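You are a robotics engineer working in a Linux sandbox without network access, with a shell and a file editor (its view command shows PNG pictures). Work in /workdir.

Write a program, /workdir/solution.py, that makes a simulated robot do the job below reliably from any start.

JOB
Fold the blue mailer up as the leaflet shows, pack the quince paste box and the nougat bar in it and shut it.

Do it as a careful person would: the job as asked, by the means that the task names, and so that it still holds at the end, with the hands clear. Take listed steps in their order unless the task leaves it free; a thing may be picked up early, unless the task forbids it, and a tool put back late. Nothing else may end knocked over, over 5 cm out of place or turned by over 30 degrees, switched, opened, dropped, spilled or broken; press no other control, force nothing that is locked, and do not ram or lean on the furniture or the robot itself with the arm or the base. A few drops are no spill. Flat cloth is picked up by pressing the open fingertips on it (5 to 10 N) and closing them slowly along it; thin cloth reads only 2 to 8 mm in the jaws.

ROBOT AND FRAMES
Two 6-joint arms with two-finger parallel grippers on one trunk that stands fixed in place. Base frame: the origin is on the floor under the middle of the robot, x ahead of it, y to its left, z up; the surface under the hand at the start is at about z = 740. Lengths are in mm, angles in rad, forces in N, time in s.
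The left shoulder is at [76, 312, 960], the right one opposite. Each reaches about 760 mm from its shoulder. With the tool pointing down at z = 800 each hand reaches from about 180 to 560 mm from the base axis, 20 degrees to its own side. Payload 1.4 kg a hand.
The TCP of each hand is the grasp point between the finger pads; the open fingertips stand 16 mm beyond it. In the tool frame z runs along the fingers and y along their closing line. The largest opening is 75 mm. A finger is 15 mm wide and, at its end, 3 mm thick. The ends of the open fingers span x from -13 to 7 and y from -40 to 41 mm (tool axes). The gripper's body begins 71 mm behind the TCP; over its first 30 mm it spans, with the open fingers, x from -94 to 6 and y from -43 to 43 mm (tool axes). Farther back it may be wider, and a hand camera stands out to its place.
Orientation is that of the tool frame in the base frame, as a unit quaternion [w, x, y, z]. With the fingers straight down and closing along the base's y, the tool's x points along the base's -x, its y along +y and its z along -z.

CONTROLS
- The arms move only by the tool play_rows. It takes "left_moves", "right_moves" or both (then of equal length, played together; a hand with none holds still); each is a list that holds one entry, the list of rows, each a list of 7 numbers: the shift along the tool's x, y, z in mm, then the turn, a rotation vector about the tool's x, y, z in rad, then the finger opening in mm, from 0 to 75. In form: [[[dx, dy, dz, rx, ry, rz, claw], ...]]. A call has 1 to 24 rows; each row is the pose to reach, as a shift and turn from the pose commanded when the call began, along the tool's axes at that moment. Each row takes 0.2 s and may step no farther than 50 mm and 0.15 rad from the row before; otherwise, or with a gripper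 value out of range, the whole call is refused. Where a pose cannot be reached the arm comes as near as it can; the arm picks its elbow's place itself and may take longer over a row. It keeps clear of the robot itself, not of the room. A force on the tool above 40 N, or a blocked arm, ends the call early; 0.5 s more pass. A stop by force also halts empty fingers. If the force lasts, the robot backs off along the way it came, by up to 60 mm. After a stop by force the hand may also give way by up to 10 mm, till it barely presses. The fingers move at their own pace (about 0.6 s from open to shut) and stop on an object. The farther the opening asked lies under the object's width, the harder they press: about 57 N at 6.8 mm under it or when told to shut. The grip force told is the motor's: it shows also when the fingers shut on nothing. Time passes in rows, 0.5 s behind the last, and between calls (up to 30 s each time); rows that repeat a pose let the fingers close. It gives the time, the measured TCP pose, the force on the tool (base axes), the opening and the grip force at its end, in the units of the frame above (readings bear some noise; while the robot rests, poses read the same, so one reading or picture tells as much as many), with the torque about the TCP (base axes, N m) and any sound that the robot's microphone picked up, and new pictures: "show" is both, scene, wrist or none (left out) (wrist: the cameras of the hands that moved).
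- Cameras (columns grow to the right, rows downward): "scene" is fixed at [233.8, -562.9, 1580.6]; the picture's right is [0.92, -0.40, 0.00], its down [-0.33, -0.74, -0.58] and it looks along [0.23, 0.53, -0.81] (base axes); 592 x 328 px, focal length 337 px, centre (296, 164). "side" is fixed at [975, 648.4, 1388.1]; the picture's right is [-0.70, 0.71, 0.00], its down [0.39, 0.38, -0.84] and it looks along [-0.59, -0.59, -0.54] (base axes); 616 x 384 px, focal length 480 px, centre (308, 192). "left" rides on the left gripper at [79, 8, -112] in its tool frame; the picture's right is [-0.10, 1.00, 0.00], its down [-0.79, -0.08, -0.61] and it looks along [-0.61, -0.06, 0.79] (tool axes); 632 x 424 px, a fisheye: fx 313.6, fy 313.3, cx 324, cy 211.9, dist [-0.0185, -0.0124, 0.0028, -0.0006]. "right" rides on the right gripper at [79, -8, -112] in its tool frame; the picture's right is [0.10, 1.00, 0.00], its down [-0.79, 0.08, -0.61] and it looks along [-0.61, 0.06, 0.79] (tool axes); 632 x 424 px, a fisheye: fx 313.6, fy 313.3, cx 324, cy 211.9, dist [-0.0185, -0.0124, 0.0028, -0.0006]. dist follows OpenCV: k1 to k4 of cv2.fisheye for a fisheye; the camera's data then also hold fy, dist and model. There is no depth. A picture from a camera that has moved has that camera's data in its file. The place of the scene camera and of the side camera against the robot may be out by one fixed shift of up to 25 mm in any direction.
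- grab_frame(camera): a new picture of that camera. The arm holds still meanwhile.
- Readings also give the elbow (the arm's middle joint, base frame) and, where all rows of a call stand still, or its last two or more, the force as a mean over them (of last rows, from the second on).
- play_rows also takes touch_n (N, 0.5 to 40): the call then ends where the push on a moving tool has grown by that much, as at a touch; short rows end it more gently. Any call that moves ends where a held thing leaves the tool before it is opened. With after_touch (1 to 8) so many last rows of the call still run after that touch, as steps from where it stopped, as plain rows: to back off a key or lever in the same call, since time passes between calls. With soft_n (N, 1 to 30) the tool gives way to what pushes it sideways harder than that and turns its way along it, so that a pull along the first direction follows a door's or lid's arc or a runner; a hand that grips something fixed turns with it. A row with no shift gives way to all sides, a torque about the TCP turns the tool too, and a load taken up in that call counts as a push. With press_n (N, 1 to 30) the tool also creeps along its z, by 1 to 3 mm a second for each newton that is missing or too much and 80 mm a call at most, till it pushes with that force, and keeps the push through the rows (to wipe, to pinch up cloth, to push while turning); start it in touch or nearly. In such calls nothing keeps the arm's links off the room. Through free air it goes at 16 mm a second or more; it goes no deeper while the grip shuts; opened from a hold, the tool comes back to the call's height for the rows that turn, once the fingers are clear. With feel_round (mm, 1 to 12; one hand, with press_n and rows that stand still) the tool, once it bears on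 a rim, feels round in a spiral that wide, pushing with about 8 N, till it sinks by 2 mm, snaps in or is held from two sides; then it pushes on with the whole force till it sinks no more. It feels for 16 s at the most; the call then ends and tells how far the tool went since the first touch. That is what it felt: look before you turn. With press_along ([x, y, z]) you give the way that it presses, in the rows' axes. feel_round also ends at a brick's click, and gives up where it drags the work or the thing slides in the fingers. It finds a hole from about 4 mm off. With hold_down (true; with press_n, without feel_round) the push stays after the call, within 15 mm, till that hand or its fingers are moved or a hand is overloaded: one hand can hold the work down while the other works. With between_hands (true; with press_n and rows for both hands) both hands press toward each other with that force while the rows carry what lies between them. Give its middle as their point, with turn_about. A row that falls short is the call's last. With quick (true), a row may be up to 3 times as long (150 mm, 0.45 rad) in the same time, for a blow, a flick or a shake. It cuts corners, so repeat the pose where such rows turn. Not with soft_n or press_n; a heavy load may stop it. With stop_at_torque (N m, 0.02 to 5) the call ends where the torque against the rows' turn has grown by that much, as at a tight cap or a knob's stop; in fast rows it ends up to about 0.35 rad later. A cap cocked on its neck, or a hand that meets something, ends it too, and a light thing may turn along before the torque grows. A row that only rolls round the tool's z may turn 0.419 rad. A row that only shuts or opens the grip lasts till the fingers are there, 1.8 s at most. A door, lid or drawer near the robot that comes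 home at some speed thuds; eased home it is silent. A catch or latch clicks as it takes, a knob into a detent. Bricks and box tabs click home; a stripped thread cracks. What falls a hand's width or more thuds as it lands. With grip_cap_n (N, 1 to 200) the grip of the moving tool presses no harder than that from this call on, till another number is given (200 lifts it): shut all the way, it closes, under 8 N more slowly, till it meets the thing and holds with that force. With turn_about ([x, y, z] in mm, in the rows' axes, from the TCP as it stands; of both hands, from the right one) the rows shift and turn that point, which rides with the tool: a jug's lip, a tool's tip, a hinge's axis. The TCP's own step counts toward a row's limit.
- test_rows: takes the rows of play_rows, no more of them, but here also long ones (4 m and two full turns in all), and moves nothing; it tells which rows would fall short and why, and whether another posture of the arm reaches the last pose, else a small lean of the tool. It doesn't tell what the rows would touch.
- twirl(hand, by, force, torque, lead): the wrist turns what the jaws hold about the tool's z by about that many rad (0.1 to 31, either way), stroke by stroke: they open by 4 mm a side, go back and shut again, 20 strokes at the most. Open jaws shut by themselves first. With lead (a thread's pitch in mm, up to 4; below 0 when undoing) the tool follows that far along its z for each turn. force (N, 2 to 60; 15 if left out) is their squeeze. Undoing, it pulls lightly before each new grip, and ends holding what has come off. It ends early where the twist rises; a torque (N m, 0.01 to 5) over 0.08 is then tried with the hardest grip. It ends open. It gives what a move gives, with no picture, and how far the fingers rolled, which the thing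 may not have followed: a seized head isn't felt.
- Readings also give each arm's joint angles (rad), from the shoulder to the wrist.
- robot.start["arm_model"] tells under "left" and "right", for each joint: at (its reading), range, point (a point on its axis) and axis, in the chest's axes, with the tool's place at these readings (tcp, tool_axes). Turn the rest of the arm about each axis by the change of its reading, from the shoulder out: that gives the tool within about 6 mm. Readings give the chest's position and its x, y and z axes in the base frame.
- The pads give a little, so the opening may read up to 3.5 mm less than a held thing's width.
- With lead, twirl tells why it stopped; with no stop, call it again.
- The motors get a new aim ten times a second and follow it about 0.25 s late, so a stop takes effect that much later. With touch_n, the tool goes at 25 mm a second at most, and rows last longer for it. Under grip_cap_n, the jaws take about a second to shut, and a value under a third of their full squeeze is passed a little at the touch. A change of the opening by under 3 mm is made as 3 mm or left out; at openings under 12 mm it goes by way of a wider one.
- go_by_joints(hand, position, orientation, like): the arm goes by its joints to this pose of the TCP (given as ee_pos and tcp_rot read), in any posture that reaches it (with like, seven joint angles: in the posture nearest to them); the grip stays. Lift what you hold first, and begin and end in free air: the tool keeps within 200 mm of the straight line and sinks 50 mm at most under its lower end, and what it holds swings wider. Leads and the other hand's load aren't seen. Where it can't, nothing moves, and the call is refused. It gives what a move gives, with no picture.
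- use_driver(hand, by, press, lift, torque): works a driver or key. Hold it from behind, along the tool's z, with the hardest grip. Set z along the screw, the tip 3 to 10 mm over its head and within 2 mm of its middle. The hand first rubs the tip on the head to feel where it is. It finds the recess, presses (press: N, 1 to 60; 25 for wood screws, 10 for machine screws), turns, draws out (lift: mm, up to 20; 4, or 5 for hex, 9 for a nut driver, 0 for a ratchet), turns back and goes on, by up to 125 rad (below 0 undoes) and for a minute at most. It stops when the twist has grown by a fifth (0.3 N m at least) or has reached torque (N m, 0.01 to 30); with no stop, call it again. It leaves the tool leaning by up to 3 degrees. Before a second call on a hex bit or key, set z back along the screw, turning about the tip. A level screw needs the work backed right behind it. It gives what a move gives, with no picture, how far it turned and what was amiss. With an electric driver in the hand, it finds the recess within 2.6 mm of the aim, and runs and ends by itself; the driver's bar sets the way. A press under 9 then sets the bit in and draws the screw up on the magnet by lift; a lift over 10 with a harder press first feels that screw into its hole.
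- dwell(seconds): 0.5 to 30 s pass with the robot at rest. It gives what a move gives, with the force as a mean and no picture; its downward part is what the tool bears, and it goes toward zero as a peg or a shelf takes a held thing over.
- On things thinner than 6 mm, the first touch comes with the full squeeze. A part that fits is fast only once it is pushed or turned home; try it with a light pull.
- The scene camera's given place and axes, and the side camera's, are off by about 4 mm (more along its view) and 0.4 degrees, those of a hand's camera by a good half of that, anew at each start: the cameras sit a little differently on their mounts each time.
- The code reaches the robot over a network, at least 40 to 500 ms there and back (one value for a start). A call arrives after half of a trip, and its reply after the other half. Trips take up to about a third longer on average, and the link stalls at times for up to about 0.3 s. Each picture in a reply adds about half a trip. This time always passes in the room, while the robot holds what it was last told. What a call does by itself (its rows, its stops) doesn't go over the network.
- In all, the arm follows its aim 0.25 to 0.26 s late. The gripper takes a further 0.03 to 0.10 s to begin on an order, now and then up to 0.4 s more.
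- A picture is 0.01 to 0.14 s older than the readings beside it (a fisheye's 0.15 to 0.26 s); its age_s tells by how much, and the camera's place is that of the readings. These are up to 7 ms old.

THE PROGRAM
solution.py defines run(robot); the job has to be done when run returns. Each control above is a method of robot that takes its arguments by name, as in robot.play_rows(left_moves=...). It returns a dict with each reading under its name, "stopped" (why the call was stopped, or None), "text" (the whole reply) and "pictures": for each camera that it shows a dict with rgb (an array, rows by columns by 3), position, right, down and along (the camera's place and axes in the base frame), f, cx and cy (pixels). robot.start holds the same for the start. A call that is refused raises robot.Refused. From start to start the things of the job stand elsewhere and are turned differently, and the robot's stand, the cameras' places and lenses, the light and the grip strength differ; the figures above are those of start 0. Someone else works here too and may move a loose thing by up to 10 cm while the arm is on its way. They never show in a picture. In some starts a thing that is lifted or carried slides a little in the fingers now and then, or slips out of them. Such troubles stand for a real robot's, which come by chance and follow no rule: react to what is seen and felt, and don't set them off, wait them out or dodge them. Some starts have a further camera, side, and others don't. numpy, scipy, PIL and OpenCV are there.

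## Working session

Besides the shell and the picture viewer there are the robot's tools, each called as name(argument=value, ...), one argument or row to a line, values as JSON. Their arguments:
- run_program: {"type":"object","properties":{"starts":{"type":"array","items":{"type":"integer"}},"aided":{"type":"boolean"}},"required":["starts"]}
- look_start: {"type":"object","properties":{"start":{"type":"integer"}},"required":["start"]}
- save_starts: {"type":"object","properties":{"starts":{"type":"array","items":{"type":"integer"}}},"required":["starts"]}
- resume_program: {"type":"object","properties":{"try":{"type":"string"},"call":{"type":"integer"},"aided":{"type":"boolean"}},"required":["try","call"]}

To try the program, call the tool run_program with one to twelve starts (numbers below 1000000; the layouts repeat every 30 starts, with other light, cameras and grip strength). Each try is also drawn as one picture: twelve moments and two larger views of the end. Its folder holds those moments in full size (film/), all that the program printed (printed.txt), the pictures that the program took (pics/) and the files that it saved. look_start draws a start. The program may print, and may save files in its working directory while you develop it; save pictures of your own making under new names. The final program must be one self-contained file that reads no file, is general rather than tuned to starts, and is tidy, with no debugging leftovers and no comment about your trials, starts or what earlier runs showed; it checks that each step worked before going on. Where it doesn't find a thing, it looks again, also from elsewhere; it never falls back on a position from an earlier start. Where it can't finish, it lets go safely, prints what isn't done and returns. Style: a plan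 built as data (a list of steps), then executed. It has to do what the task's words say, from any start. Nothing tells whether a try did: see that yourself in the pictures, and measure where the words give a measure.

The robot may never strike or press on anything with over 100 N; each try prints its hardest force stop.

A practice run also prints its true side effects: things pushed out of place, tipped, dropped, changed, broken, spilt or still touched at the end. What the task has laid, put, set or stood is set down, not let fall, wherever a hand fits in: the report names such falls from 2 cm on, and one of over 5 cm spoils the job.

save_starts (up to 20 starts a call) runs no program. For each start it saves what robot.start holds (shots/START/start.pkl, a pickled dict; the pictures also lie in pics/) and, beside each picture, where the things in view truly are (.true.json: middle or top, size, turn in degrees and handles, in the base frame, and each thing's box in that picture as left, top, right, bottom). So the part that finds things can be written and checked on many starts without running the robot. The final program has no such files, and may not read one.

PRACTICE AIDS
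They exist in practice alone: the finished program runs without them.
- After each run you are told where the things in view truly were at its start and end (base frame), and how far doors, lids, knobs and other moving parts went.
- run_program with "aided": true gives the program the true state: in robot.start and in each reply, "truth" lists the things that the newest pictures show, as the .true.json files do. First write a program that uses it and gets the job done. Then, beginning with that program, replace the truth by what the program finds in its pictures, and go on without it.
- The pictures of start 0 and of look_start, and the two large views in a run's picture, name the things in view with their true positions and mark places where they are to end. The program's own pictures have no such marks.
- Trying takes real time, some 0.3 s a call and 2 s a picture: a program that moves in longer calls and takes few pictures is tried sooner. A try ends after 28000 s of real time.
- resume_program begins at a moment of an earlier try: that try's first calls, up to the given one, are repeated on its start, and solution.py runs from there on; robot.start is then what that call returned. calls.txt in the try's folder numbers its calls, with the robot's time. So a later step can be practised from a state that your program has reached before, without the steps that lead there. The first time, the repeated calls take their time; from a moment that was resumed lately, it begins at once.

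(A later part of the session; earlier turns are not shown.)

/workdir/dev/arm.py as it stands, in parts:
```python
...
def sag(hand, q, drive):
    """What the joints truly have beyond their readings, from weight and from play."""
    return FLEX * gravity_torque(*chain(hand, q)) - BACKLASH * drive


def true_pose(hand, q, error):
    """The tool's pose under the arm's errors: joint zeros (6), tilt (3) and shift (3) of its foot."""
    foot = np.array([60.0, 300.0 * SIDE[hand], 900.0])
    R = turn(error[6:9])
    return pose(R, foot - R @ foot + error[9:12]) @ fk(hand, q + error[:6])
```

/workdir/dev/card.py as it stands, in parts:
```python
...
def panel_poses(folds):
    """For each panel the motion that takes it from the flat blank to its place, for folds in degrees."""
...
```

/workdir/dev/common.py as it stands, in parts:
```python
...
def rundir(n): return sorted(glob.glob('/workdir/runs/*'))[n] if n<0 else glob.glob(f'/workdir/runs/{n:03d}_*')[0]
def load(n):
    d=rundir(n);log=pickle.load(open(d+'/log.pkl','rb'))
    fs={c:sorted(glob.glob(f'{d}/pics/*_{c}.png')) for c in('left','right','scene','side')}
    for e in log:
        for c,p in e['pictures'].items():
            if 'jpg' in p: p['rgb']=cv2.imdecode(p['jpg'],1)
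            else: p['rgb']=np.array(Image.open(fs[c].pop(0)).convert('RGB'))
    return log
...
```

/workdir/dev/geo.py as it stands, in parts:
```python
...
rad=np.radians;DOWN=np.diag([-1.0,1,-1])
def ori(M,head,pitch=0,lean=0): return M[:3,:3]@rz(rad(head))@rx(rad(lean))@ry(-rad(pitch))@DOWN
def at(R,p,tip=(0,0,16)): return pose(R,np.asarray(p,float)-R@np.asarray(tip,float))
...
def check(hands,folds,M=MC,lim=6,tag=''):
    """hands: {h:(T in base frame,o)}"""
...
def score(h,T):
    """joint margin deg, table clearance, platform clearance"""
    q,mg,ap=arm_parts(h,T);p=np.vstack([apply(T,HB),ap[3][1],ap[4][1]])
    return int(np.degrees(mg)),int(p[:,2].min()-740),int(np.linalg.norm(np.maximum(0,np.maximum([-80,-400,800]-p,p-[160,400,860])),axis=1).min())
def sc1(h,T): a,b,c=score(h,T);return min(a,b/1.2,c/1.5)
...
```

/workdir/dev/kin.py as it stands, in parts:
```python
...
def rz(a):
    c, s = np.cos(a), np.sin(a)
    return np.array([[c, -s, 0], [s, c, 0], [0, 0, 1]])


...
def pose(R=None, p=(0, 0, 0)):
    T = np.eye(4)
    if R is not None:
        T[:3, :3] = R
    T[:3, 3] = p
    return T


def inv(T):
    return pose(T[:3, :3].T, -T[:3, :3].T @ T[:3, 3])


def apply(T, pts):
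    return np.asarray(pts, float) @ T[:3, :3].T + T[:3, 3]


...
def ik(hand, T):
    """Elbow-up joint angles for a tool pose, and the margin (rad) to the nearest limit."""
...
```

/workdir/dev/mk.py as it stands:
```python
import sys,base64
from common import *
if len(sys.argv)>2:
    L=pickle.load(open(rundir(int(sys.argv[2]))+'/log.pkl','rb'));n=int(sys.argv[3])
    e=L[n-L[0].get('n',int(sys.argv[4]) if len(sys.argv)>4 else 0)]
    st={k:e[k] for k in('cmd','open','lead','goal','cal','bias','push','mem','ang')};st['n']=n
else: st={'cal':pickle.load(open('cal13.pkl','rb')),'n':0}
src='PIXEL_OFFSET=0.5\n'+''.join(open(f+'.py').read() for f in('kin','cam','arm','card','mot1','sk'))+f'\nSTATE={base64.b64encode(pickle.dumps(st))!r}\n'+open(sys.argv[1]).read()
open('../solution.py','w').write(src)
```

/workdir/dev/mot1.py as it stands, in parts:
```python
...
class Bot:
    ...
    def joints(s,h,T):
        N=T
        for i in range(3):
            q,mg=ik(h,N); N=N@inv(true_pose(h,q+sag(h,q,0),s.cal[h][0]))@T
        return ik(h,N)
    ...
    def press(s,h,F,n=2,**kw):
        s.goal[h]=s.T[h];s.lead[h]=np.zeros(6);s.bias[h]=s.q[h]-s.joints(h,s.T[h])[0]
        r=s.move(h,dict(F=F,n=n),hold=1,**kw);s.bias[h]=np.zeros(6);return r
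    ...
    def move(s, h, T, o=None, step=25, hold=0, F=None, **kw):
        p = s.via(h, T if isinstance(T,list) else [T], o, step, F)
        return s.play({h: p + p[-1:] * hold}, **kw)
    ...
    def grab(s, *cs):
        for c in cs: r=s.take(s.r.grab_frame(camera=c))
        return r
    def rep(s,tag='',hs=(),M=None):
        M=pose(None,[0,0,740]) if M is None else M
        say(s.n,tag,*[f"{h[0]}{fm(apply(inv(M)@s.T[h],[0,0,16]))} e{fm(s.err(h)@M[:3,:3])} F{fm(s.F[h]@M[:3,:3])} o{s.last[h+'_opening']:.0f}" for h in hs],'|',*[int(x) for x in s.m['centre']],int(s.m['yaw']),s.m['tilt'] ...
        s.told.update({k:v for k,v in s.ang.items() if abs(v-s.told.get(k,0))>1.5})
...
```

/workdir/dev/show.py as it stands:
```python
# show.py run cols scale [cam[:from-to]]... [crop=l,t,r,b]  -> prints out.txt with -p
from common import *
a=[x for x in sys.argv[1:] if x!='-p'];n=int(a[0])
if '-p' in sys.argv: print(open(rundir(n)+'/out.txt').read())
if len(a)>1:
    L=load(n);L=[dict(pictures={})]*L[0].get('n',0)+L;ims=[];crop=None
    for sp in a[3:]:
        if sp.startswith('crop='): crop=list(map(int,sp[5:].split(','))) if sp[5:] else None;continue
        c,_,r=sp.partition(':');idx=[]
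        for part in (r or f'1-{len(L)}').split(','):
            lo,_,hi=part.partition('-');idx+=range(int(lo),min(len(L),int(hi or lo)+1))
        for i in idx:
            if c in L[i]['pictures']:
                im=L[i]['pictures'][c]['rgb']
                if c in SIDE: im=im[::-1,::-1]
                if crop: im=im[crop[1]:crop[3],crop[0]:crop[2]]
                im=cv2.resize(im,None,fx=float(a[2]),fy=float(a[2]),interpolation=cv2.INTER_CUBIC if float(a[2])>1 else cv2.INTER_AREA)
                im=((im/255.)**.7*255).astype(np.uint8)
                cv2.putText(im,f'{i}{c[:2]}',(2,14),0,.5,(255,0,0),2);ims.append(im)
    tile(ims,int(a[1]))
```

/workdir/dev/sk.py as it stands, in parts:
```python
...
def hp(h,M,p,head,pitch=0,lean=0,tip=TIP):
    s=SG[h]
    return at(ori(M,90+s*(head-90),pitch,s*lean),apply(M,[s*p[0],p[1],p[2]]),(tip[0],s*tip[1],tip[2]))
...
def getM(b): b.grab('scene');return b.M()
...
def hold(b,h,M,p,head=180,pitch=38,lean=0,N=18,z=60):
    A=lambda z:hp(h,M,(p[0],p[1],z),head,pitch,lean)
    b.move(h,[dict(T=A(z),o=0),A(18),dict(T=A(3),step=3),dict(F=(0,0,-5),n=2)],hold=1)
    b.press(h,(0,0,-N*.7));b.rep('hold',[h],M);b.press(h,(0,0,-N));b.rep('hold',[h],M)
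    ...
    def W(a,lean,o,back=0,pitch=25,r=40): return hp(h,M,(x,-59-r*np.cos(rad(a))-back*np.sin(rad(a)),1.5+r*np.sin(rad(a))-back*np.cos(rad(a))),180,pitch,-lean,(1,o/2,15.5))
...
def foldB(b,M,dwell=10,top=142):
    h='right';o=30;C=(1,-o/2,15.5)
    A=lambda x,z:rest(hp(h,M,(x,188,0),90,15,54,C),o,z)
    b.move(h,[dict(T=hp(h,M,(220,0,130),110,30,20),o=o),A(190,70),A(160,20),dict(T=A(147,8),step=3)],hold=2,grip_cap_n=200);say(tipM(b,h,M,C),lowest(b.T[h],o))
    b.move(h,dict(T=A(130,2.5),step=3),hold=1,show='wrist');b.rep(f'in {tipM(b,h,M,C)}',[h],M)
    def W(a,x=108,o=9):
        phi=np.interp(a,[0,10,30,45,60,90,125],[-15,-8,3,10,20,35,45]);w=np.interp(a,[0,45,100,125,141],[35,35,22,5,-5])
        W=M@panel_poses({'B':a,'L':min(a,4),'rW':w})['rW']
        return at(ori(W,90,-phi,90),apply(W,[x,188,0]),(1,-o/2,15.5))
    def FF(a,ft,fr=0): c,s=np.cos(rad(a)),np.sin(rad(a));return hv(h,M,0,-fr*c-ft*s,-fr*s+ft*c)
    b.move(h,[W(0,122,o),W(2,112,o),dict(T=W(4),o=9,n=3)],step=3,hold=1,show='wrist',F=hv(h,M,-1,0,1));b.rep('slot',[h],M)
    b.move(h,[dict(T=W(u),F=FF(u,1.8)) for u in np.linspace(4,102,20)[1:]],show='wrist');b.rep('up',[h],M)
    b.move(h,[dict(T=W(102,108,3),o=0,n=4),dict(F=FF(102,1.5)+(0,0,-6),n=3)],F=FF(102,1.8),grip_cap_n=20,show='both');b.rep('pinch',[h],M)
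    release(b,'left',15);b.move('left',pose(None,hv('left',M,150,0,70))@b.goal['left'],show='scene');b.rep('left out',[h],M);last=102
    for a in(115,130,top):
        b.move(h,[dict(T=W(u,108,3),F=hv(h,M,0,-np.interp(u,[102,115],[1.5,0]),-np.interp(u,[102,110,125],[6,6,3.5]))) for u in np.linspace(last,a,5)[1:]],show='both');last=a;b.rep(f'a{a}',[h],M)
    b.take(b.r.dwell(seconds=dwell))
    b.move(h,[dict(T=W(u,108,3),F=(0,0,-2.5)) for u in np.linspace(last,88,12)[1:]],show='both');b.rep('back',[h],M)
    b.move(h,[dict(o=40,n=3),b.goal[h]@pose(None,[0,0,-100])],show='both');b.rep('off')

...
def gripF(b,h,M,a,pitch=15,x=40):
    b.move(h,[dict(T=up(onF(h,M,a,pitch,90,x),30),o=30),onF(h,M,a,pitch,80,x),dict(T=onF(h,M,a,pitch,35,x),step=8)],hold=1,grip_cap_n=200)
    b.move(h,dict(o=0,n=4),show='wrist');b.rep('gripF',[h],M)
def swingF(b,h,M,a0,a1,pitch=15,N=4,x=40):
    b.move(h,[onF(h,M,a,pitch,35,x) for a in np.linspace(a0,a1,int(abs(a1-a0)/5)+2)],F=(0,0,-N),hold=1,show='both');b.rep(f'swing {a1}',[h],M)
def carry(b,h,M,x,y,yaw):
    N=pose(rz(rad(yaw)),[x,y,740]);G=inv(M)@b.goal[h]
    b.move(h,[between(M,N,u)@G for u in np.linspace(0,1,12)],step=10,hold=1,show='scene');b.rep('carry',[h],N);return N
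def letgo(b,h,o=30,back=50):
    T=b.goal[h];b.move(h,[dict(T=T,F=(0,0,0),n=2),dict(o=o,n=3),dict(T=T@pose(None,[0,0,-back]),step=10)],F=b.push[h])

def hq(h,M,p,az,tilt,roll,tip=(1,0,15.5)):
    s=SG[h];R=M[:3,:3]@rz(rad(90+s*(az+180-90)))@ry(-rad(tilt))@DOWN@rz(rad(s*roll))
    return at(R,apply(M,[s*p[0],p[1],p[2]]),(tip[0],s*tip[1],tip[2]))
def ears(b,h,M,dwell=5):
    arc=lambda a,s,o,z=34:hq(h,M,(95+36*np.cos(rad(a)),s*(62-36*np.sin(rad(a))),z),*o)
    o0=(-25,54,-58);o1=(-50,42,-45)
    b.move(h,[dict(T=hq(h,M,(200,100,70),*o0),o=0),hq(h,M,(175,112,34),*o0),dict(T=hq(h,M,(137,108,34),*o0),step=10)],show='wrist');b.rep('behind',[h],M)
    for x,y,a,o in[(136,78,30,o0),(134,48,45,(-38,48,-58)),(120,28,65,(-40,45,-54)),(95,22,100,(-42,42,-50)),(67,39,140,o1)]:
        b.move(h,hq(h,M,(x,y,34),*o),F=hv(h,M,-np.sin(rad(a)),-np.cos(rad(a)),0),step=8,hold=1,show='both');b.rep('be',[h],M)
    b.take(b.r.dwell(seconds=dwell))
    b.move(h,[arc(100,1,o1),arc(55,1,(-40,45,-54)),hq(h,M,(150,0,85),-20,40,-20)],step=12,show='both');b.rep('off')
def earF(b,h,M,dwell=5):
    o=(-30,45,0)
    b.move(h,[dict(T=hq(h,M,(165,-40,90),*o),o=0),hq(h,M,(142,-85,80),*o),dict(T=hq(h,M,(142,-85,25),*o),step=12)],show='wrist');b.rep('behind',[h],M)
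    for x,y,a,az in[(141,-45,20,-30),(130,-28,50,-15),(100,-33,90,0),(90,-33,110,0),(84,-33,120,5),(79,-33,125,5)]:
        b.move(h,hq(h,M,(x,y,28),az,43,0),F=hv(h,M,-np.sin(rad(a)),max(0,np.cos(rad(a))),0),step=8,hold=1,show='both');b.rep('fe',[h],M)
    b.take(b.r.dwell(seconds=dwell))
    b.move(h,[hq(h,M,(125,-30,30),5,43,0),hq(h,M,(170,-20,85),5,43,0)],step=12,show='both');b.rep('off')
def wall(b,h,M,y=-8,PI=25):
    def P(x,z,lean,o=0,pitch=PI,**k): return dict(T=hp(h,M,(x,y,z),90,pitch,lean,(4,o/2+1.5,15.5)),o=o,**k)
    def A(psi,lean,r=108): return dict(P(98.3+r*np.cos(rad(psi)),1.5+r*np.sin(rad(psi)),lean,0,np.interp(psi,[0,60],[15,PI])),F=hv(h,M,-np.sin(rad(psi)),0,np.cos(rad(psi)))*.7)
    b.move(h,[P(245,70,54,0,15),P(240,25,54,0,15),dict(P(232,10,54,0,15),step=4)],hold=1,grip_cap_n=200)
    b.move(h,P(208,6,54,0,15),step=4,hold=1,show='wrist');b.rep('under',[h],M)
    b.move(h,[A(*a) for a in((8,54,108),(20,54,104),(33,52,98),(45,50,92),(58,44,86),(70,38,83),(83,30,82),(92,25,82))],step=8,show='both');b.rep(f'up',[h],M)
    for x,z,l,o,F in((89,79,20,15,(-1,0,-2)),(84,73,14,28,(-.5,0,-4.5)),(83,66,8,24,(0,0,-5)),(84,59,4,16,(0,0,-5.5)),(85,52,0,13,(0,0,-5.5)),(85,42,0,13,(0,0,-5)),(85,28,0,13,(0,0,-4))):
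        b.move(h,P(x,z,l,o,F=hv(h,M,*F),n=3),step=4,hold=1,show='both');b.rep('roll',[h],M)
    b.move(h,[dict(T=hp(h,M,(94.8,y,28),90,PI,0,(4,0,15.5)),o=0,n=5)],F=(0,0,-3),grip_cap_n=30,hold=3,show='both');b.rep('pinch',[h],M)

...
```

```bash
cd /workdir/dev; python3 - <<'E'
s=open('sk.py').read()
a=s.index('    for x,z,l,o,F in((89,79');b=s.index('        b.move(h,P(x,z,l,o,F=')
s=s[:a]+'''    for x,z,l,o,F in((91,79,22,15,(-1,0,-2)),(86,73,22,30,(-.5,0,-4.5)),(83,66,20,32,(-.5,0,-5.5)),(82,60,15,32,(-.5,0,-5.5)),(82,54,10,26,(0,0,-5.5)),(83,46,5,19,(0,0,-5)),(84,38,0,16,(0,0,-4)),(85,28,0,13,(0,0,-4))):
'''+s[b:]
s=s.replace('(58,44,86),(70,38,83),(83,30,82),(92,25,82)','(58,44,84),(70,38,79),(83,30,77),(91,25,77)')
s=s.replace("for u in np.linspace(last,88,12)[1:]]","for u in np.linspace(last,98,12)[1:]]").replace("b.move(h,[dict(o=40,n=3),b.goal[h]@pose(None,[0,0,-100])],show='both')","b.move(h,[dict(o=40,n=3),W(90,108,3),W(90,108,3)@pose(None,[0,0,-100])],show='both')")
s+='''
def restoreB(b,h,M):
    o=(0,50,0)
    b.move(h,[dict(T=hq(h,M,(175,30,125),*o),o=0),hq(h,M,(175,125,125),*o),hq(h,M,(122,125,125),*o)])
    b.move(h,hq(h,M,(122,45,125),*o),step=8,hold=3,show='both');b.rep('pushB',[h],M)
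    b.move(h,[dict(T=hq(h,M,(122,90,125),*o),step=8),dict(T=hq(h,M,(175,90,125),*o),step=25),hq(h,M,(200,20,125),*o)],show='both');b.rep('off')
'''
open('sk.py','w').write(s)
E
cat > e14.py <<'E'
def exp(b):
    h='left';M=getM(b);M=carry(b,h,M,410,40,-100);letgo(b,h);M=getM(b)
    hold(b,h,M,(65,-13),pitch=35,lean=0,N=22,z=90)
    foldB(b,M,15,152)
    M=getM(b);gripF(b,h,M,b.ang['F'],33,55);swingF(b,h,M,b.ang['F'],90,33,N=2,x=55);M=carry(b,h,M,400,10,-91)
    b.press(h,(0,0,-12));b.rep('hold',[h],M)
    ears(b,'right',getM(b),12);earF(b,'right',getM(b),12);restoreB(b,'right',getM(b))
    h='right';M=getM(b);wall(b,h,M)
    letgo(b,h,40,80);b.grab('scene',h);b.rep('off')
E
cat > g5.py <<'E'
from geo import *
M=pose(rz(rad(-91)),[400,10,740]);f=dict(F=90,B=85,rfe=85,rbe=85)
def onF(h,M,a,pitch=15,r=35,x=40): return hp(h,M,(x,-59-r*np.cos(rad(a)),1.5+r*np.sin(rad(a))),180,pitch,a-90,(1,0,15.5))
L=(onF('left',M,90,33,35,55),3);h='right'
for p,o in(((175,125,125),(0,50,0)),((122,125,125),(0,50,0)),((122,75,125),(0,50,0)),((79,-33,28),(5,43,0)),((67,39,34),(-50,42,-45))): check({'left':L,h:(hq(h,M,p,*o),0)},f,M)
check({'left':L,h:(hp(h,M,(85,-8,28),90,25,0,(4,8,15.5)),13)},f,M)
E
python3 g5.py; python3 mk.py e14.py 30 109
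```

```text
 L q[-31, 24, 124, 14, 118, 55] m51 f+tip/F:X31 f+/F:X18 f-tip/F:X31 f-/F:X18 R q[3, 46, 71, 59, 40, -84] m29 || 234
 L q[-31, 24, 124, 14, 118, 55] m51 f+tip/F:X31 f+/F:X18 f-tip/F:X31 f-/F:X18 R q[9, 45, 72, 51, 41, -74] m37 || 193
 L q[-31, 24, 124, 14, 118, 55] m51 f+tip/F:X31 f+/F:X18 f-tip/F:X31 f-/F:X18 R q[11, 34, 92, 42, 41, -72] m39 f+tip/rW:X21 f+/rW:X13 f-tip/rW:1 f-/rW:1 || 164
 L q[-31, 24, 124, 14, 118, 55] m51 f+tip/F:X31 f+/F:X18 f-tip/F:X31 f-/F:X18 R q[24, 30, 122, 10, 50, -63] m48 f+tip/rfe:1 f+/rfe:X22 f-tip/rfe:2 f-/rfe:X20 || 61
 L q[-31, 24, 124, 14, 118, 55] m51 f+tip/F:X31 f+/F:X18 f-tip/F:X31 f-/F:X18 R q[36, 30, 128, -20, 88, -47] m47 || 27
 L q[-31, 24, 124, 14, 118, 55] m51 f+tip/F:X31 f+/F:X18 f-tip/F:X31 f-/F:X18 R q[36, 30, 115, 15, 105, 35] m60 f-tip/rfe:X11 f-tip/rbe:2 f-/rfe:X11 f-/rbe:2 || 59
```

resume_program(
  try="030_start13",
  call=109,
  aided=true,
)

```text
start 13: the program ran to its end; ended at 527 s after 19 calls; force stops 0; side effects: pk box right dust is still touched; picture: runs/036_start13/film.png
truly, at the start (base frame, mm): blue mailer middle [440.0, -37.0, 741.0], turned -93.0 degrees; quince paste box middle [431.0, 290.0, 749.0], turned 40.0 degrees; blue mailer inside top [444.0, -37.0, 743.0], turned -93.0 degrees; nougat bar middle [467.0, -312.0, 748.0], turned 39.0 degrees; blue mailer left front ear middle [357.0, 89.0, 741.0], turned to -0.0 degrees (shut 90.0, open 0.0); blue mailer left wall top middle [449.0, 128.0, 741.0], turned to 0.0 degrees (shut 90.0, open 0.0); blue mailer left outer wall middle [447.0, 93.0, 741.0], turned to -0.0 degrees (shut 90.0, open 0.0); blue mailer left inner wall middle [451.0, 162.0, 741.0], turned to 0.0 degrees (shut 90.0,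 open 0.0); blue mailer front wall middle [350.0, -32.0, 741.0], turned to 0.0 degrees (shut 90.0, open 0.0); blue mailer left back ear middle [535.0, 79.0, 741.0], turned to 0.0 degrees (shut 90.0, open 0.0); blue mailer right front ear middle [344.0, -153.0, 741.0], turned to -0.0 degrees (shut 90.0, open 0.0); blue mailer back wall middle [530.0, -42.0, 741.0], turned to -0.0 degrees (shut 90.0, open 0.0); blue mailer right outer wall middle [433.0, -167.0, 741.0], turned to -0.0 degrees (shut 90.0, open 0.0); blue mailer left lid wing middle [626.0, 63.0, 741.0], turned to 0.0 degrees (shut 90.0, open 0.0); blue mailer right inner wall middle [429.0, -236.0, 741.0], turned to 0.0 degrees (shut 90.0, open 0.0); blue mailer right wall top middle [431.0, -201.0, 741.0], turned to 0.0 degrees (shut 90.0, open 0.0)
truly, at the end (base frame, mm): blue mailer middle [407.0, 54.0, 742.0], turned -103.0 degrees; quince paste box middle [434.0, 299.0, 749.0], turned 39.0 degrees; blue mailer inside top [411.0, 53.0, 743.0], turned -103.0 degrees; nougat bar middle [467.0, -312.0, 748.0], turned 39.0 degrees; blue mailer right lid wing middle [343.0, -45.0, 810.0], turned to -3.3 degrees (shut 90.0, open 0.0); blue mailer right front ear middle [316.0, -48.0, 771.0], turned to -15.2 degrees (shut 90.0, open 0.0); blue mailer left inner wall middle [450.0, 244.0, 765.0], turned to 24.2 degrees (shut 90.0, open 0.0); blue mailer right outer wall middle [378.0, -73.0, 742.0], turned to 0.2 degrees (shut 90.0, open 0.0); blue mailer right wall top middle [371.0, -107.0, 742.0], turned to 0.7 degrees (shut 90.0, open 0.0); blue mailer right inner wall middle [364.0, -138.0, 752.0], turned to 18.4 degrees (shut 90.0, open 0.0); blue mailer right back ear middle [417.0, -72.0, 763.0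], turned to -6.1 degrees (shut 90.0, open 0.0); blue mailer left wall top middle [443.0, 215.0, 748.0], turned to 3.0 degrees (shut 90.0, open 0.0); blue mailer left lid wing middle [392.0, 171.0, 810.0], turned to -1.3 degrees (shut 90.0, open 0.0); blue mailer left front ear middle [369.0, 186.0, 772.0], turned to -15.2 degrees (shut 90.0, open 0.0); blue mailer left outer wall middle [436.0, 181.0, 745.0], turned to 4.5 degrees (shut 90.0, open 0.0); blue mailer left back ear middle [471.0, 164.0, 764.0], turned to -7.1 degrees (shut 90.0, open 0.0)
truly, parts that move: blue mailer left front ear turns from 90 (shut) to 0 (open) degrees: -0 at the start, -30.6 to -0 on the way, -15.2 at the end; blue mailer left wall top turns from 90 (shut) to 0 (open) degrees: 0 at the start, 0 to 4.4 on the way, 3 at the end; blue mailer left outer wall turns from 90 (shut) to 0 (open) degrees: -0 at the start, -0 to 4.8 on the way, 4.5 at the end; blue mailer left inner wall turns from 90 (shut) to 0 (open) degrees: 0 at the start, 0 to 25.7 on the way, 24.2 at the end; blue mailer front wall turns from 90 (shut) to 0 (open) degrees: 0 at the start, 0 to 149 on the way, 88.7 at the end; blue mailer left back ear turns from 90 (shut) to 0 (open) degrees: 0 at the start, -7.1 to 0.6 on the way, -7.1 at the end; blue mailer right front ear turns from 90 (shut) to 0 (open) degrees: -0 at the start, -30.6 to -0 on the way, -15.2 at the end; blue mailer back wall turns from 90 (shut) to 0 (open) degrees: -0 at the start, -0 to 93.2 on the way, 93 at the end
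```

```bash
cd /workdir/dev; python3 show.py -1 -p
```

```text
111 carry l(-39,-61,35) e(-2,-1,-2) F(-1,-2,1) o2 | 408 39 743 -100 1 lfe-15 lO4 lI20 F90 rfe-15 rI18 rW10
115 hold l(-63,-16,5) e(-1,0,-1) F(-1,1,15) o0 | 408 39 741 -100 0
116 hold l(-63,-17,4) e(1,-1,-1) F(1,-1,21) o0 | 408 39 741 -100 0
[147.8 186.6  16.2] 12.741910105746683
119 in [132.8 186.2  10.3] r(124,187,22) e(3,-2,4) F(2,-1,1) o30 | 408 39 741 -100 0 rW14
120 slot r(106,185,29) e(3,-2,-1) F(0,2,-2) o10 | 408 39 741 -100 0 B5 L2 rW30
121 up r(115,18,121) e(10,0,-3) F(3,3,2) o9 | 402 43 741 -104 0 lT3 lI23 lbe-5 B84 lW-4 L14 rW36
122 pinch r(115,15,118) e(9,-6,-7) F(2,0,5) o2 | 405 45 741 -102 0 B93 lW-1 rW20
125 left out r(115,15,118) e(9,-6,-7) F(2,0,6) o2 | 406 46 742 -103 0 lI25
126 a115 r(113,-10,110) e(7,-7,-5) F(1,1,3) o2 | 406 49 741 -103 0 lT4 B111 L7 rW11
127 a130 r(107,-35,93) e(0,-7,-4) F(-1,0,4) o2 | 407 54 742 -103 0 B129 L5 rW2
LIMIT [ 53.2  47.  162.4 -95.5 103.8 -65.2]
RuntimeError: 128 right row 6 (row 6: the arm would meet the robot's body; short by 12.0 mm and 0.105 rad) [358, 490, 425, 327, 307, 269]
```

```bash
cd /workdir/dev; cat > g5.py <<'E'
from geo import *
import itertools
h='right'
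def W(M,a,phi,w,x=100,o=9,y=190):
    W=M@panel_poses({'B':a,'L':min(a,6),'rW':w})['rW']
    return at(ori(W,90,-phi,90),apply(W,[x,y,0]),(1,-o/2,15.5))
res=[]
for cx,cy,yaw in itertools.product((390,420),(-40,0,40,80,120,160),(-100,-115,-130,-145,-160)):
    M=pose(rz(rad(yaw)),[cx,cy,740])
    s0=max((sc1(h,hp(h,M,(135,188,3),90,p,54,(1,-15,15.5))),p) for p in(-10,0,15,25))
    sm=min(max(sc1(h,W(M,a,p,w)) for p in range(-10,60,10)) for a,w in((20,30),(45,20),(70,10)))
    se=max((min(sc1(h,W(M,a,p,w)) for a,w in((95,10),(125,0),(150,-5))),p) for p in range(0,60,5))
    sh=sc1('left',hp('left',M,(65,-13,3),180,35))
    res.append((min(s0[0],sm,se[0],sh),cx,cy,yaw,s0,sm,se,sh))
for r in sorted(res,reverse=True)[:14]: print(np.round(np.hstack(r)).astype(int))
E
python3 g5.py
```

```text
[   0  420  160 -100   23   15   41    0   55   18]
[   0  420  160 -115   26    0   52    0   55    1]
[   0  420  120 -100   23   15   39    0   55   25]
[   0  420  120 -115   26    0   49    0   55    7]
[   0  420   80 -100   23   15   36    0   55   32]
[   0  420   80 -115   26    0   45    0   55   14]
[   0  420   40 -100   23   15   35    0   55   35]
[   0  420   40 -115   26    0   42    0   55   20]
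[   0  420   40 -130   26    0   47    0   55    3]
[   0  420    0 -115   26    0   41    0   55   26]
[   0  420    0 -130   26    0   47    0   55    8]
[   0  420  -40 -115   26    0   39    0   55   32]
[   0  420  -40 -130   26    0   43    0   55   13]
[   0  390  160 -100   26    0   43    0   55   18]
```

```bash
cd /workdir/dev; cat > g6.py <<'E'
from geo import *
import itertools
h='right'
def W(M,a,phi,w,x=100,o=9,y=190):
    W=M@panel_poses({'B':a,'L':min(a,6),'rW':w})['rW']
    return at(ori(W,90,-phi,90),apply(W,[x,y,0]),(1,-o/2,15.5))
for cx,cy,yaw in((410,40,-100),(410,120,-100),(390,120,-130),(480,40,-100),(480,120,-110),(400,0,-60),(400,80,-45),(400,-40,-45),(450,60,-75)):
  M=pose(rz(rad(yaw)),[cx,cy,740])
  print(cx,cy,yaw,[score(h,hp(h,M,(135,188,3),90,p,54,(1,-15,15.5))) for p in(0,15,30)])
  for w in(0,-25): print('  ',w,[(p,score(h,W(M,147,p,w))) for p in(0,20,45,70)])
E
python3 g6.py
```

```text
410 40 -100 [(30, 31, 291), (43, 28, 259), (55, 22, 238)]
   0 [(0, (-44, -3, 0)), (20, (-37, 17, 0)), (45, (-9, 46, 0)), (70, (28, 61, 0))]
   -25 [(0, (8, 46, 79)), (20, (15, 76, 48)), (45, (16, 84, 28)), (70, (30, 63, 2))]
410 120 -100 [(30, 31, 291), (50, 28, 259), (55, 22, 236)]
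   0 [(0, (-33, -3, 0)), (20, (-20, 17, 0)), (45, (9, 46, 0)), (70, (36, 61, 0))]
   -25 [(0, (26, 46, 79)), (20, (26, 76, 48)), (45, (32, 84, 28)), (70, (42, 63, 4))]
390 120 -130 [(43, 31, 126), (30, 28, 100), (20, 22, 62)]
   0 [(0, (-29, -3, 0)), (20, (2, 17, 0)), (45, (22, 46, 0)), (70, (18, 61, 0))]
   -25 [(0, (15, 46, 0)), (20, (36, 76, 0)), (45, (39, 84, 0)), (70, (24, 63, 0))]
480 40 -100 [(-26, 31, 361), (30, 28, 329), (52, 22, 308)]
   0 [(0, (-26, -3, 61)), (20, (-16, 17, 14)), (45, (1, 46, 9)), (70, (34, 61, 37))]
   -25 [(0, (0, 46, 149)), (20, (19, 76, 108)), (45, (27, 84, 76)), (70, (38, 63, 52))]
480 120 -110 [(29, 31, 312), (53, 28, 286), (55, 22, 253)]
   0 [(0, (-23, -3, 21)), (20, (-8, 17, 0)), (45, (22, 46, 13)), (70, (33, 61, 29))]
   -25 [(0, (35, 46, 93)), (20, (37, 76, 76)), (45, (47, 84, 63)), (70, (40, 63, 45))]
400 0 -60 [(-106, 31, 353), (-63, 28, 384), (-23, 22, 351)]
   0 [(0, (-147, -3, 194)), (20, (-35, 17, 157)), (45, (3, 46, 100)), (70, (9, 61, 39))]
   -25 [(0, (-28, 46, 218)), (20, (-52, 76, 176)), (45, (-29, 84, 131)), (70, (-2, 63, 63))]
400 80 -45 [(-160, 31, 310), (-114, 28, 342), (-67, 22, 347)]
   0 [(0, (-119, -3, 258)), (20, (-29, 17, 217)), (45, (-6, 46, 171)), (70, (18, 61, 82))]
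   -25 [(0, (-43, 46, 280)), (20, (-46, 76, 236)), (45, (-38, 84, 187)), (70, (-9, 63, 103))]
400 -40 -45 [(-136, 31, 329), (-98, 28, 357), (-55, 22, 378)]
   0 [(0, (-120, -3, 258)), (20, (-26, 17, 217)), (45, (-61, 46, 172)), (70, (-2, 61, 108))]
   -25 [(0, (-48, 46, 280)), (20, (-27, 76, 236)), (45, (-53, 84, 187)), (70, (-31, 63, 128))]
450 60 -75 [(-94, 31, 382), (-50, 28, 388), (-15, 22, 360)]
   0 [(0, (-153, -3, 183)), (20, (16, 17, 109)), (45, (10, 46, 51)), (70, (16, 61, 34))]
   -25 [(0, (-56, 46, 206)), (20, (-24, 76, 170)), (45, (4, 84, 116)), (70, (16, 63, 58))]
```

```bash
cd /workdir/dev; python3 - <<'E'
s=open('sk.py').read()
s=s.replace("phi=np.interp(a,[0,10,30,45,60,90,125],[-15,-8,3,10,20,35,45]);w=np.interp(a,[0,45,100,125,141],[35,35,22,5,-5])","phi=np.interp(a,[0,10,30,45,60,90],[-15,-8,3,10,20,30]);w=np.interp(a,[0,45,100,125,145],[35,35,22,-10,-32])")
s=s.replace("'L':min(a,4)","'L':min(a,7)").replace("def W(a,x=108,o=9)","def W(a,x=104,o=13)").replace("dict(T=W(4),o=9,n=3)","dict(T=W(4),o=13,n=3)").replace(",108,3)",",104,3)").replace('102','100')
s+='''
def thing(b,name):
    b.grab('scene');t=[t for t in b.log[-1]['truth'] if t['name'].startswith(name)][0];return pose(rz(rad(t['yaw'])),[*t['centre'][:2],740])
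def over(b,h,P,z,pitch=0):
    c=[at(ori(P,hd,pitch),apply(P,[0,0,z]),(1,0,15.5)) for hd in(0,180)];return max(c,key=lambda T:b.joints(h,T)[1])
def pick(b,h,P):
    b.move(h,[dict(T=over(b,h,P,120),o=75),over(b,h,P,35)],hold=1);b.move(h,[dict(T=over(b,h,P,4),step=6)],hold=1);b.move(h,dict(o=0,n=8),grip_cap_n=8);b.rep('pick',[h]);b.move(h,over(b,h,P,100))
def place(b,h,P):
    b.move(h,[over(b,h,P,100),over(b,h,P,25),dict(T=over(b,h,P,3),step=5),dict(o=75,n=5),dict(T=over(b,h,P,150),step=25)]);b.rep('placed',[h])
'''
open('sk.py','w').write(s)
E
cat > e14.py <<'E'
def exp(b):
    h='left';letgo(b,h,30,90);pick(b,h,thing(b,'quince'));place(b,h,pose(None,[400,430,740]))
    M=getM(b);gripF(b,h,M,b.ang['F'],25);swingF(b,h,M,b.ang['F'],90,25,N=2);M=carry(b,h,M,415,100,-100);letgo(b,h);M=getM(b)
    hold(b,h,M,(30,-20),pitch=30,lean=0,N=24,z=90)
    foldB(b,M,15,148)
    M=getM(b);gripF(b,h,M,b.ang['F'],33,55);swingF(b,h,M,b.ang['F'],90,33,N=2,x=55);M=carry(b,h,M,400,10,-91)
    b.press(h,(0,0,-12));b.rep('hold',[h],M)
    ears(b,'right',getM(b),12);earF(b,'right',getM(b),12);restoreB(b,'right',getM(b))
    h='right';M=getM(b);wall(b,h,M)
    letgo(b,h,40,80);b.grab('scene',h);b.rep('off')
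E
python3 mk.py e14.py 30 109
```

```text
(no output)
```

resume_program(
  try="030_start13",
  call=109,
  aided=true,
)

```text
start 13: the program ran to its end; ended at 693 s after 79 calls; force stops 0; side effects: pk box front is still touched; picture: runs/037_start13/film.png
truly, at the start (base frame, mm): blue mailer middle [440.0, -37.0, 741.0], turned -93.0 degrees; quince paste box middle [431.0, 290.0, 749.0], turned 40.0 degrees; blue mailer inside top [444.0, -37.0, 743.0], turned -93.0 degrees; nougat bar middle [467.0, -312.0, 748.0], turned 39.0 degrees; blue mailer left front ear middle [357.0, 89.0, 741.0], turned to -0.0 degrees (shut 90.0, open 0.0); blue mailer left wall top middle [449.0, 128.0, 741.0], turned to 0.0 degrees (shut 90.0, open 0.0); blue mailer left outer wall middle [447.0, 93.0, 741.0], turned to -0.0 degrees (shut 90.0, open 0.0); blue mailer left inner wall middle [451.0, 162.0, 741.0], turned to 0.0 degrees (shut 90.0, open 0.0); blue mailer front wall middle [350.0, -32.0, 741.0], turned to 0.0 degrees (shut 90.0, open 0.0); blue mailer left back ear middle [535.0, 79.0, 741.0], turned to 0.0 degrees (shut 90.0, open 0.0); blue mailer right front ear middle [344.0, -153.0, 741.0], turned to -0.0 degrees (shut 90.0, open 0.0); blue mailer back wall middle [530.0, -42.0, 741.0], turned to -0.0 degrees (shut 90.0, open 0.0); blue mailer right outer wall middle [433.0, -167.0, 741.0], turned to -0.0 degrees (shut 90.0, open 0.0); blue mailer left lid wing middle [626.0, 63.0, 741.0], turned to 0.0 degrees (shut 90.0, open 0.0); blue mailer right inner wall middle [429.0, -236.0, 741.0], turned to 0.0 degrees (shut 90.0, open 0.0); blue mailer right wall top middle [431.0, -201.0, 741.0], turned to 0.0 degrees (shut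 90.0, open 0.0)
truly, at the end (base frame, mm): blue mailer middle [394.0, 12.0, 742.0], turned -91.0 degrees; quince paste box middle [396.0, 433.0, 749.0], turned 0.0 degrees; blue mailer inside top [398.0, 12.0, 743.0], turned -91.0 degrees; nougat bar middle [467.0, -312.0, 748.0], turned 39.0 degrees; blue mailer left front ear middle [331.0, 134.0, 772.0], turned to -15.2 degrees (shut 90.0, open 0.0); blue mailer front wall middle [335.0, 13.0, 773.0], turned to 90.5 degrees (shut 90.0, open 0.0); blue mailer right front ear middle [359.0, -87.0, 771.0], turned to 78.7 degrees (shut 90.0, open 0.0); blue mailer left outer wall middle [396.0, 142.0, 742.0], turned to 0.2 degrees (shut 90.0, open 0.0); blue mailer left wall top middle [397.0, 177.0, 742.0], turned to 0.7 degrees (shut 90.0, open 0.0); blue mailer right outer wall middle [391.0, -118.0, 742.0], turned to 0.0 degrees (shut 90.0, open 0.0); blue mailer right wall top middle [391.0, -153.0, 742.0], turned to 6.0 degrees (shut 90.0, open 0.0); blue mailer right inner wall middle [390.0, -179.0, 763.0], turned to 35.5 degrees (shut 90.0, open 0.0); blue mailer left inner wall middle [398.0, 209.0, 753.0], turned to 19.5 degrees (shut 90.0, open 0.0); blue mailer left back ear middle [485.0, 132.0, 742.0], turned to 0.6 degrees (shut 90.0, open 0.0); blue mailer back wall middle [485.0, 10.0, 742.0], turned to -0.0 degrees (shut 90.0, open 0.0); blue mailer right back ear middle [481.0, -111.0, 742.0], turned to 0.4 degrees (shut 90.0, open 0.0)
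truly, parts that move: blue mailer left front ear turns from 90 (shut) to 0 (open) degrees: -0 at the start, -15.2 to -0 on the way, -15.2 at the end; blue mailer left wall top turns from 90 (shut) to 0 (open) degrees: 0 at the start, 0 to 0.7 on the way, 0.7 at the end; blue mailer left outer wall turns from 90 (shut) to 0 (open) degrees: -0 at the start, -0 to 0.6 on the way, 0.2 at the end; blue mailer left inner wall turns from 90 (shut) to 0 (open) degrees: 0 at the start, 0 to 19.5 on the way, 19.5 at the end; blue mailer front wall turns from 90 (shut) to 0 (open) degrees: 0 at the start, 0 to 90.8 on the way, 90.5 at the end; blue mailer left back ear turns from 90 (shut) to 0 (open) degrees: 0 at the start, 0 to 0.6 on the way, 0.6 at the end; blue mailer right front ear turns from 90 (shut) to 0 (open) degrees: -0 at the start, -16.9 to 132.4 on the way, 78.7 at the end; blue mailer back wall turns from 90 (shut) to 0 (open) degrees: -0 at the start, -0.1 to 0.5 on the way, -0 at the end
```

```bash
cd /workdir/dev; python3 show.py -1 -p
```

```text
114 pick l(430,292,2) e(-1,1,-2) F(0,0,1) o54 | 420 -28 742 -55 0 lfe-15 lI20 F89 rfe-15 rI18 rW10
117 placed l(405,433,151) e(4,3,1) F(0,0,0) o75 | 420 -28 742 -55 0
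121 gripF l(-41,-63,34) e(-2,-4,-2) F(0,0,1) o2 | 419 -30 741 -55 0
122 swing 90 l(-41,-61,34) e(-2,-2,-2) F(0,0,3) o2 | 419 -30 742 -55 0
123 carry l(-41,-60,35) e(-2,-1,-1) F(0,-2,0) o2 | 413 100 742 -100 0
127 hold l(-27,-24,5) e(-2,0,-1) F(1,0,13) o0 | 413 100 741 -100 0
128 hold l(-29,-25,3) e(-2,-2,-2) F(0,0,22) o0 | 413 100 741 -100 0
[147.4 187.6  17.8] 14.331514167952946
131 in [138.7 187.4   8.3] r(130,189,20) e(9,-1,3) F(4,-3,2) o30 | 413 101 741 -100 0 rW4
132 slot r(94,185,39) e(-4,-2,11) F(-1,1,-1) o13 | 416 103 741 -98 0 rW15
133 up r(103,-4,108) e(3,-22,-16) F(0,0,2) o13 | 416 103 741 -98 0
134 pinch r(118,-4,80) e(16,-27,-46) F(0,1,0) o0 | 416 103 741 -98 0
137 left out r(120,-5,77) e(18,-28,-48) F(-1,0,1) o0 | 416 103 741 -98 0
138 a115 r(127,-29,66) e(24,-25,-49) F(0,1,0) o0 | 416 103 741 -98 0
139 a130 r(118,-42,73) e(15,-15,-26) F(0,0,-1) o0 | 416 103 741 -98 0
140 a148 r(115,-63,50) e(14,-12,-20) F(0,0,3) o0 | 417 104 742 -98 0 F73 rfe-17
142 back r(109,18,113) e(7,-9,-13) F(0,0,0) o0 | 417 104 742 -98 0
143 off | 417 104 742 -98 0
146 gripF l(-53,-71,33) e(1,-2,-2) F(0,0,1) o2 | 415 105 742 -98 0
147 swing 90 l(-54,-57,34) e(0,2,-3) F(0,-1,1) o2 | 420 104 742 -99 0 F90
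148 carry l(-55,-63,36) e(-1,-4,-1) F(-1,0,0) o2 | 395 11 743 -91 1
149 hold l(-58,-65,33) e(-3,-2,-3) F(-1,0,9) o2 | 394 13 742 -91 0
151 behind r(137,101,32) e(1,-7,-2) F(0,0,1) o0 | 394 13 742 -91 0
152 be r(131,66,32) e(-4,-11,-3) F(0,1,-1) o0 | 394 13 742 -91 0
153 be r(129,37,32) e(-3,-10,-2) F(1,2,-1) o0 | 394 13 742 -91 0
154 be r(114,23,36) e(-5,-5,2) F(0,2,-2) o0 | 394 13 742 -91 0
155 be r(88,23,37) e(-6,1,3) F(2,-1,1) o0 | 394 13 742 -91 0
156 be r(59,42,42) e(-7,3,8) F(1,-1,0) o0 | 394 13 742 -91 0
158 off | 394 13 742 -91 0
160 behind r(143,-93,17) e(2,-9,-8) F(1,1,1) o0 | 394 13 742 -91 0
161 fe r(138,-48,26) e(-2,-4,-2) F(-1,-4,0) o0 | 394 13 742 -91 0 rfe21
162 fe r(129,-27,28) e(0,1,-1) F(1,-2,2) o0 | 394 13 742 -91 0 rfe51
163 fe r(101,-33,27) e(2,0,-1) F(1,-1,1) o0 | 394 13 742 -91 0 rfe90
164 fe r(91,-32,28) e(2,1,0) F(3,0,1) o0 | 394 13 742 -91 0 rfe112
165 fe r(82,-26,30) e(0,7,2) F(1,0,-1) o0 | 394 13 742 -91 0 rfe122
166 fe r(78,-29,30) e(0,4,1) F(1,-2,2) o0 | 394 13 742 -91 0 rfe132
168 off | 394 13 742 -91 0 rfe79
171 pushB r(121,41,126) e(0,-4,1) F(0,2,0) o0 | 394 13 742 -91 0
172 off | 394 13 742 -91 0
175 under r(211,-9,3) e(1,-5,-2) F(2,-1,1) o0 | 394 13 742 -91 0
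176 up r(92,-6,81) e(-7,-2,2) F(0,-1,0) o0 | 394 13 742 -91 0 rI36 rT6
177 roll r(99,-13,70) e(-1,-8,-7) F(1,-2,0) o15 | 394 13 742 -91 0
178 roll r(110,-25,50) e(8,-21,-18) F(0,0,2) o30 | 394 13 742 -91 0
179 roll r(110,-25,41) e(10,-20,-20) F(1,-2,0) o33 | 394 13 742 -91 0 rfe73
180 roll r(110,-23,38) e(11,-19,-19) F(1,-2,0) o33 | 394 13 742 -91 0
181 roll r(108,-23,34) e(11,-19,-18) F(2,-1,1) o26 | 394 13 742 -91 0 rfe66
182 roll r(103,-21,31) e(9,-17,-16) F(1,-2,0) o19 | 394 13 742 -91 0 rfe71
183 roll r(100,-17,27) e(7,-12,-13) F(2,-1,2) o16 | 394 13 742 -91 0 rfe77
184 roll r(102,-17,16) e(9,-13,-13) F(0,0,1) o13 | 394 13 742 -91 0
185 pinch r(97,-16,16) e(2,-12,-13) F(-2,1,0) o2 | 394 12 742 -91 0 rfe89
188 off | 394 12 742 -91 0 rfe79
```

```bash
cd /workdir/dev
cat > t2.py <<'E'
from common import *
L=pickle.load(open(rundir(37)+'/log.pkl','rb'))
def joints(h,T,cal):
    N=T
    for i in range(3):
        q,mg=ik(h,N); N=N@inv(true_pose(h,q+sag(h,q,0),cal[h][0]))@T
    return ik(h,N)[0]
np.set_printoptions(precision=1,formatter={'float':lambda x:f'{x:5.1f}'})
h='right'
for a,e in zip(L,L[1:]):
    if np.abs(e['cmd'][h]-a['cmd'][h]).max()>0 and not e['push'][h].any():
        print(e['n'],'cmd-q',np.degrees(ik(h,e['cmd'][h])[0]-e['q'][h]),'lead',e['lead'][h],'goal-q',np.degrees(joints(h,e['goal'][h],e['cal'])-e['q'][h]))
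h='left'
for a,e in zip(L,L[1:]):
    if np.abs(e['cmd'][h]-a['cmd'][h]).max()>0 and not e['push'][h].any():
        print(e['n'],'cmd-q',np.degrees(ik(h,e['cmd'][h])[0]-e['q'][h]),'lead',e['lead'][h],'goal-q',np.degrees(joints(h,e['goal'][h],e['cal'])-e['q'][h]))
E
python3 t2.py
```

```text
129 cmd-q [  0.4   2.2  -2.3   0.3   0.6   0.6] lead [  1.0   1.0  -1.0  -1.0   1.0   1.0] goal-q [  0.0   1.3  -1.5   1.0   0.1  -0.1]
130 cmd-q [  0.4   2.2  -2.3   0.5   0.6   0.6] lead [  1.0   1.0  -1.0  -1.0   1.0   1.0] goal-q [ -0.1   1.2  -1.5   1.2   0.1  -0.2]
131 cmd-q [  1.2   2.1  -2.7  -0.2   0.8   0.9] lead [  1.0   1.0  -1.0  -1.0   1.0   1.0] goal-q [  0.8   1.2  -2.0   0.5   0.2   0.2]
143 cmd-q [ -0.9   0.4  -1.0   3.8  -1.8  -0.8] lead [ -1.0  -1.0   1.0   1.0  -1.0  -1.0] goal-q [ -0.4   2.0  -1.9   3.1  -1.0  -0.3]
151 cmd-q [  0.3   1.2  -0.9   0.9   0.7   0.6] lead [  1.0   1.0   1.0  -1.0   1.0   1.0] goal-q [ -0.1   0.2  -1.8   1.6   0.1  -0.1]
158 cmd-q [ -0.4   0.1  -2.6   4.0  -1.5   0.4] lead [ -1.0  -1.0  -1.0   1.0  -1.0   1.0] goal-q [  0.0   1.7  -1.9   3.3  -0.6  -0.4]
160 cmd-q [ -0.2  -0.3  -0.5   1.1  -0.2   0.3] lead [  1.0   1.0   1.0  -1.0   1.0   1.0] goal-q [ -0.6  -1.3  -1.4   1.8  -0.7  -0.5]
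168 cmd-q [ -0.5   0.0  -2.6   3.2  -1.3  -1.0] lead [ -1.0  -1.0  -1.0   1.0  -1.0  -1.0] goal-q [  0.0   1.6  -1.9   2.4  -0.5  -0.5]
170 cmd-q [ -0.0   1.4  -3.1   1.3   0.9   1.1] lead [  1.0  -1.0   1.0  -1.0   1.0   1.0] goal-q [ -0.4   3.0  -3.9   2.1   0.4   0.3]
171 cmd-q [  0.3  -0.1  -1.7   1.6   0.7   0.3] lead [  1.0  -1.0   1.0  -1.0   1.0   1.0] goal-q [ -0.1   1.5  -2.6   2.3   0.2  -0.5]
172 cmd-q [ -0.3  -0.1  -1.4   0.8  -1.1  -1.1] lead [ -1.0  -1.0   1.0  -1.0  -1.0  -1.0] goal-q [  0.2   1.5  -2.3   1.5  -0.3  -0.6]
174 cmd-q [  0.7   1.0  -0.5   0.9   0.9   0.7] lead [  1.0   1.0   1.0  -1.0   1.0   1.0] goal-q [  0.3  -0.0  -1.4   1.7   0.4  -0.1]
175 cmd-q [  0.8   0.4  -0.8   1.2   0.9   0.6] lead [  1.0   0.5   1.0  -1.0   1.0   1.0] goal-q [  0.4   0.0  -1.6   1.9   0.4  -0.1]
186 cmd-q [ -0.4  -0.2  -2.4   2.4  -0.3  -0.2] lead [  1.0  -1.0  -1.0   1.0   1.0   1.0] goal-q [ -0.8   1.4  -1.6   1.7  -0.8  -0.9]
110 cmd-q [  0.3  -1.1   0.6   1.1   0.4   0.5] lead [  1.0  -1.0   1.0   1.0   1.0   1.0] goal-q [ -0.2   0.2  -0.3   0.3  -0.3  -0.1]
112 cmd-q [  0.1   0.9   0.7  -1.0  -0.4  -0.5] lead [  0.9   1.0   1.0  -1.0  -1.0  -1.0] goal-q [ -0.3  -0.4  -0.1  -0.3   0.2   0.1]
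113 cmd-q [  0.1   1.4   0.6  -0.8  -0.4  -0.5] lead [  0.9   1.0   1.0  -1.0  -1.0  -1.0] goal-q [ -0.3   0.1  -0.2  -0.1   0.2   0.1]
115 cmd-q [  0.2  -1.7  -0.3   1.1  -0.3  -0.2] lead [  1.0  -1.0  -1.0   1.0  -1.0  -0.9] goal-q [ -0.2  -0.5   0.5   0.4   0.3   0.4]
116 cmd-q [ -0.1  -1.2  -0.7   1.6  -0.4   0.1] lead [  0.2  -1.0  -1.0   1.0  -1.0   0.2] goal-q [ -0.3  -2.5  -7.2  10.7   0.3  -0.2]
117 cmd-q [ -0.0  -0.7  -1.1   2.0  -0.3   0.0] lead [  0.2  -1.0  -1.0   1.0  -1.0   0.2] goal-q [ -0.1   0.5  -0.3   1.2   0.3  -0.1]
119 cmd-q [  0.0   1.2   0.6  -1.6  -0.5   0.3] lead [ -1.0   1.0   1.0  -1.0  -1.0   0.2] goal-q [  0.5   2.7   1.4  -5.1   0.2   0.1]
120 cmd-q [  0.1   1.0   0.7  -1.1  -0.5   0.2] lead [ -1.0   1.0   1.0  -1.0  -1.0   0.2] goal-q [  0.5  -0.3  -0.1  -0.4   0.1   0.1]
123 cmd-q [  0.2   1.1  -1.0   0.7   1.0   0.8] lead [  1.0   1.0  -1.0   1.0   1.0   1.0] goal-q [ -0.2  -0.1  -0.2  -0.1   0.3   0.1]
124 cmd-q [  0.5  -1.2  -0.6   1.2   1.0   1.0] lead [  1.0  -1.0  -1.0   1.0   1.0   1.0] goal-q [  0.1   0.1   0.2   0.4   0.3   0.3]
136 cmd-q [  0.1  -1.3  -0.9   0.7   0.0   0.1] lead [  0.2  -1.0  -1.0   1.0   0.0   0.2] goal-q [  0.0  -0.1  -0.1  -0.0  -0.0   0.0]
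137 cmd-q [  0.1   1.2  -0.7   1.7  -0.5   1.2] lead [  1.0   1.0  -1.0   1.0  -1.0   1.0] goal-q [ -0.4  -0.1   0.2   1.0   0.1   0.6]
145 cmd-q [  0.2   0.8   0.3  -1.3  -0.3   0.4] lead [  0.3   1.0   0.4  -1.0  -0.6   0.4] goal-q [  0.0  -0.5  -0.0  -0.6   0.1   0.1]
148 cmd-q [ -0.2   1.0  -0.8  -0.6  -0.9  -0.5] lead [ -1.0   0.6  -0.1  -1.0  -1.0  -1.0] goal-q [  0.3   0.2  -0.7   0.1  -0.2   0.1]
```

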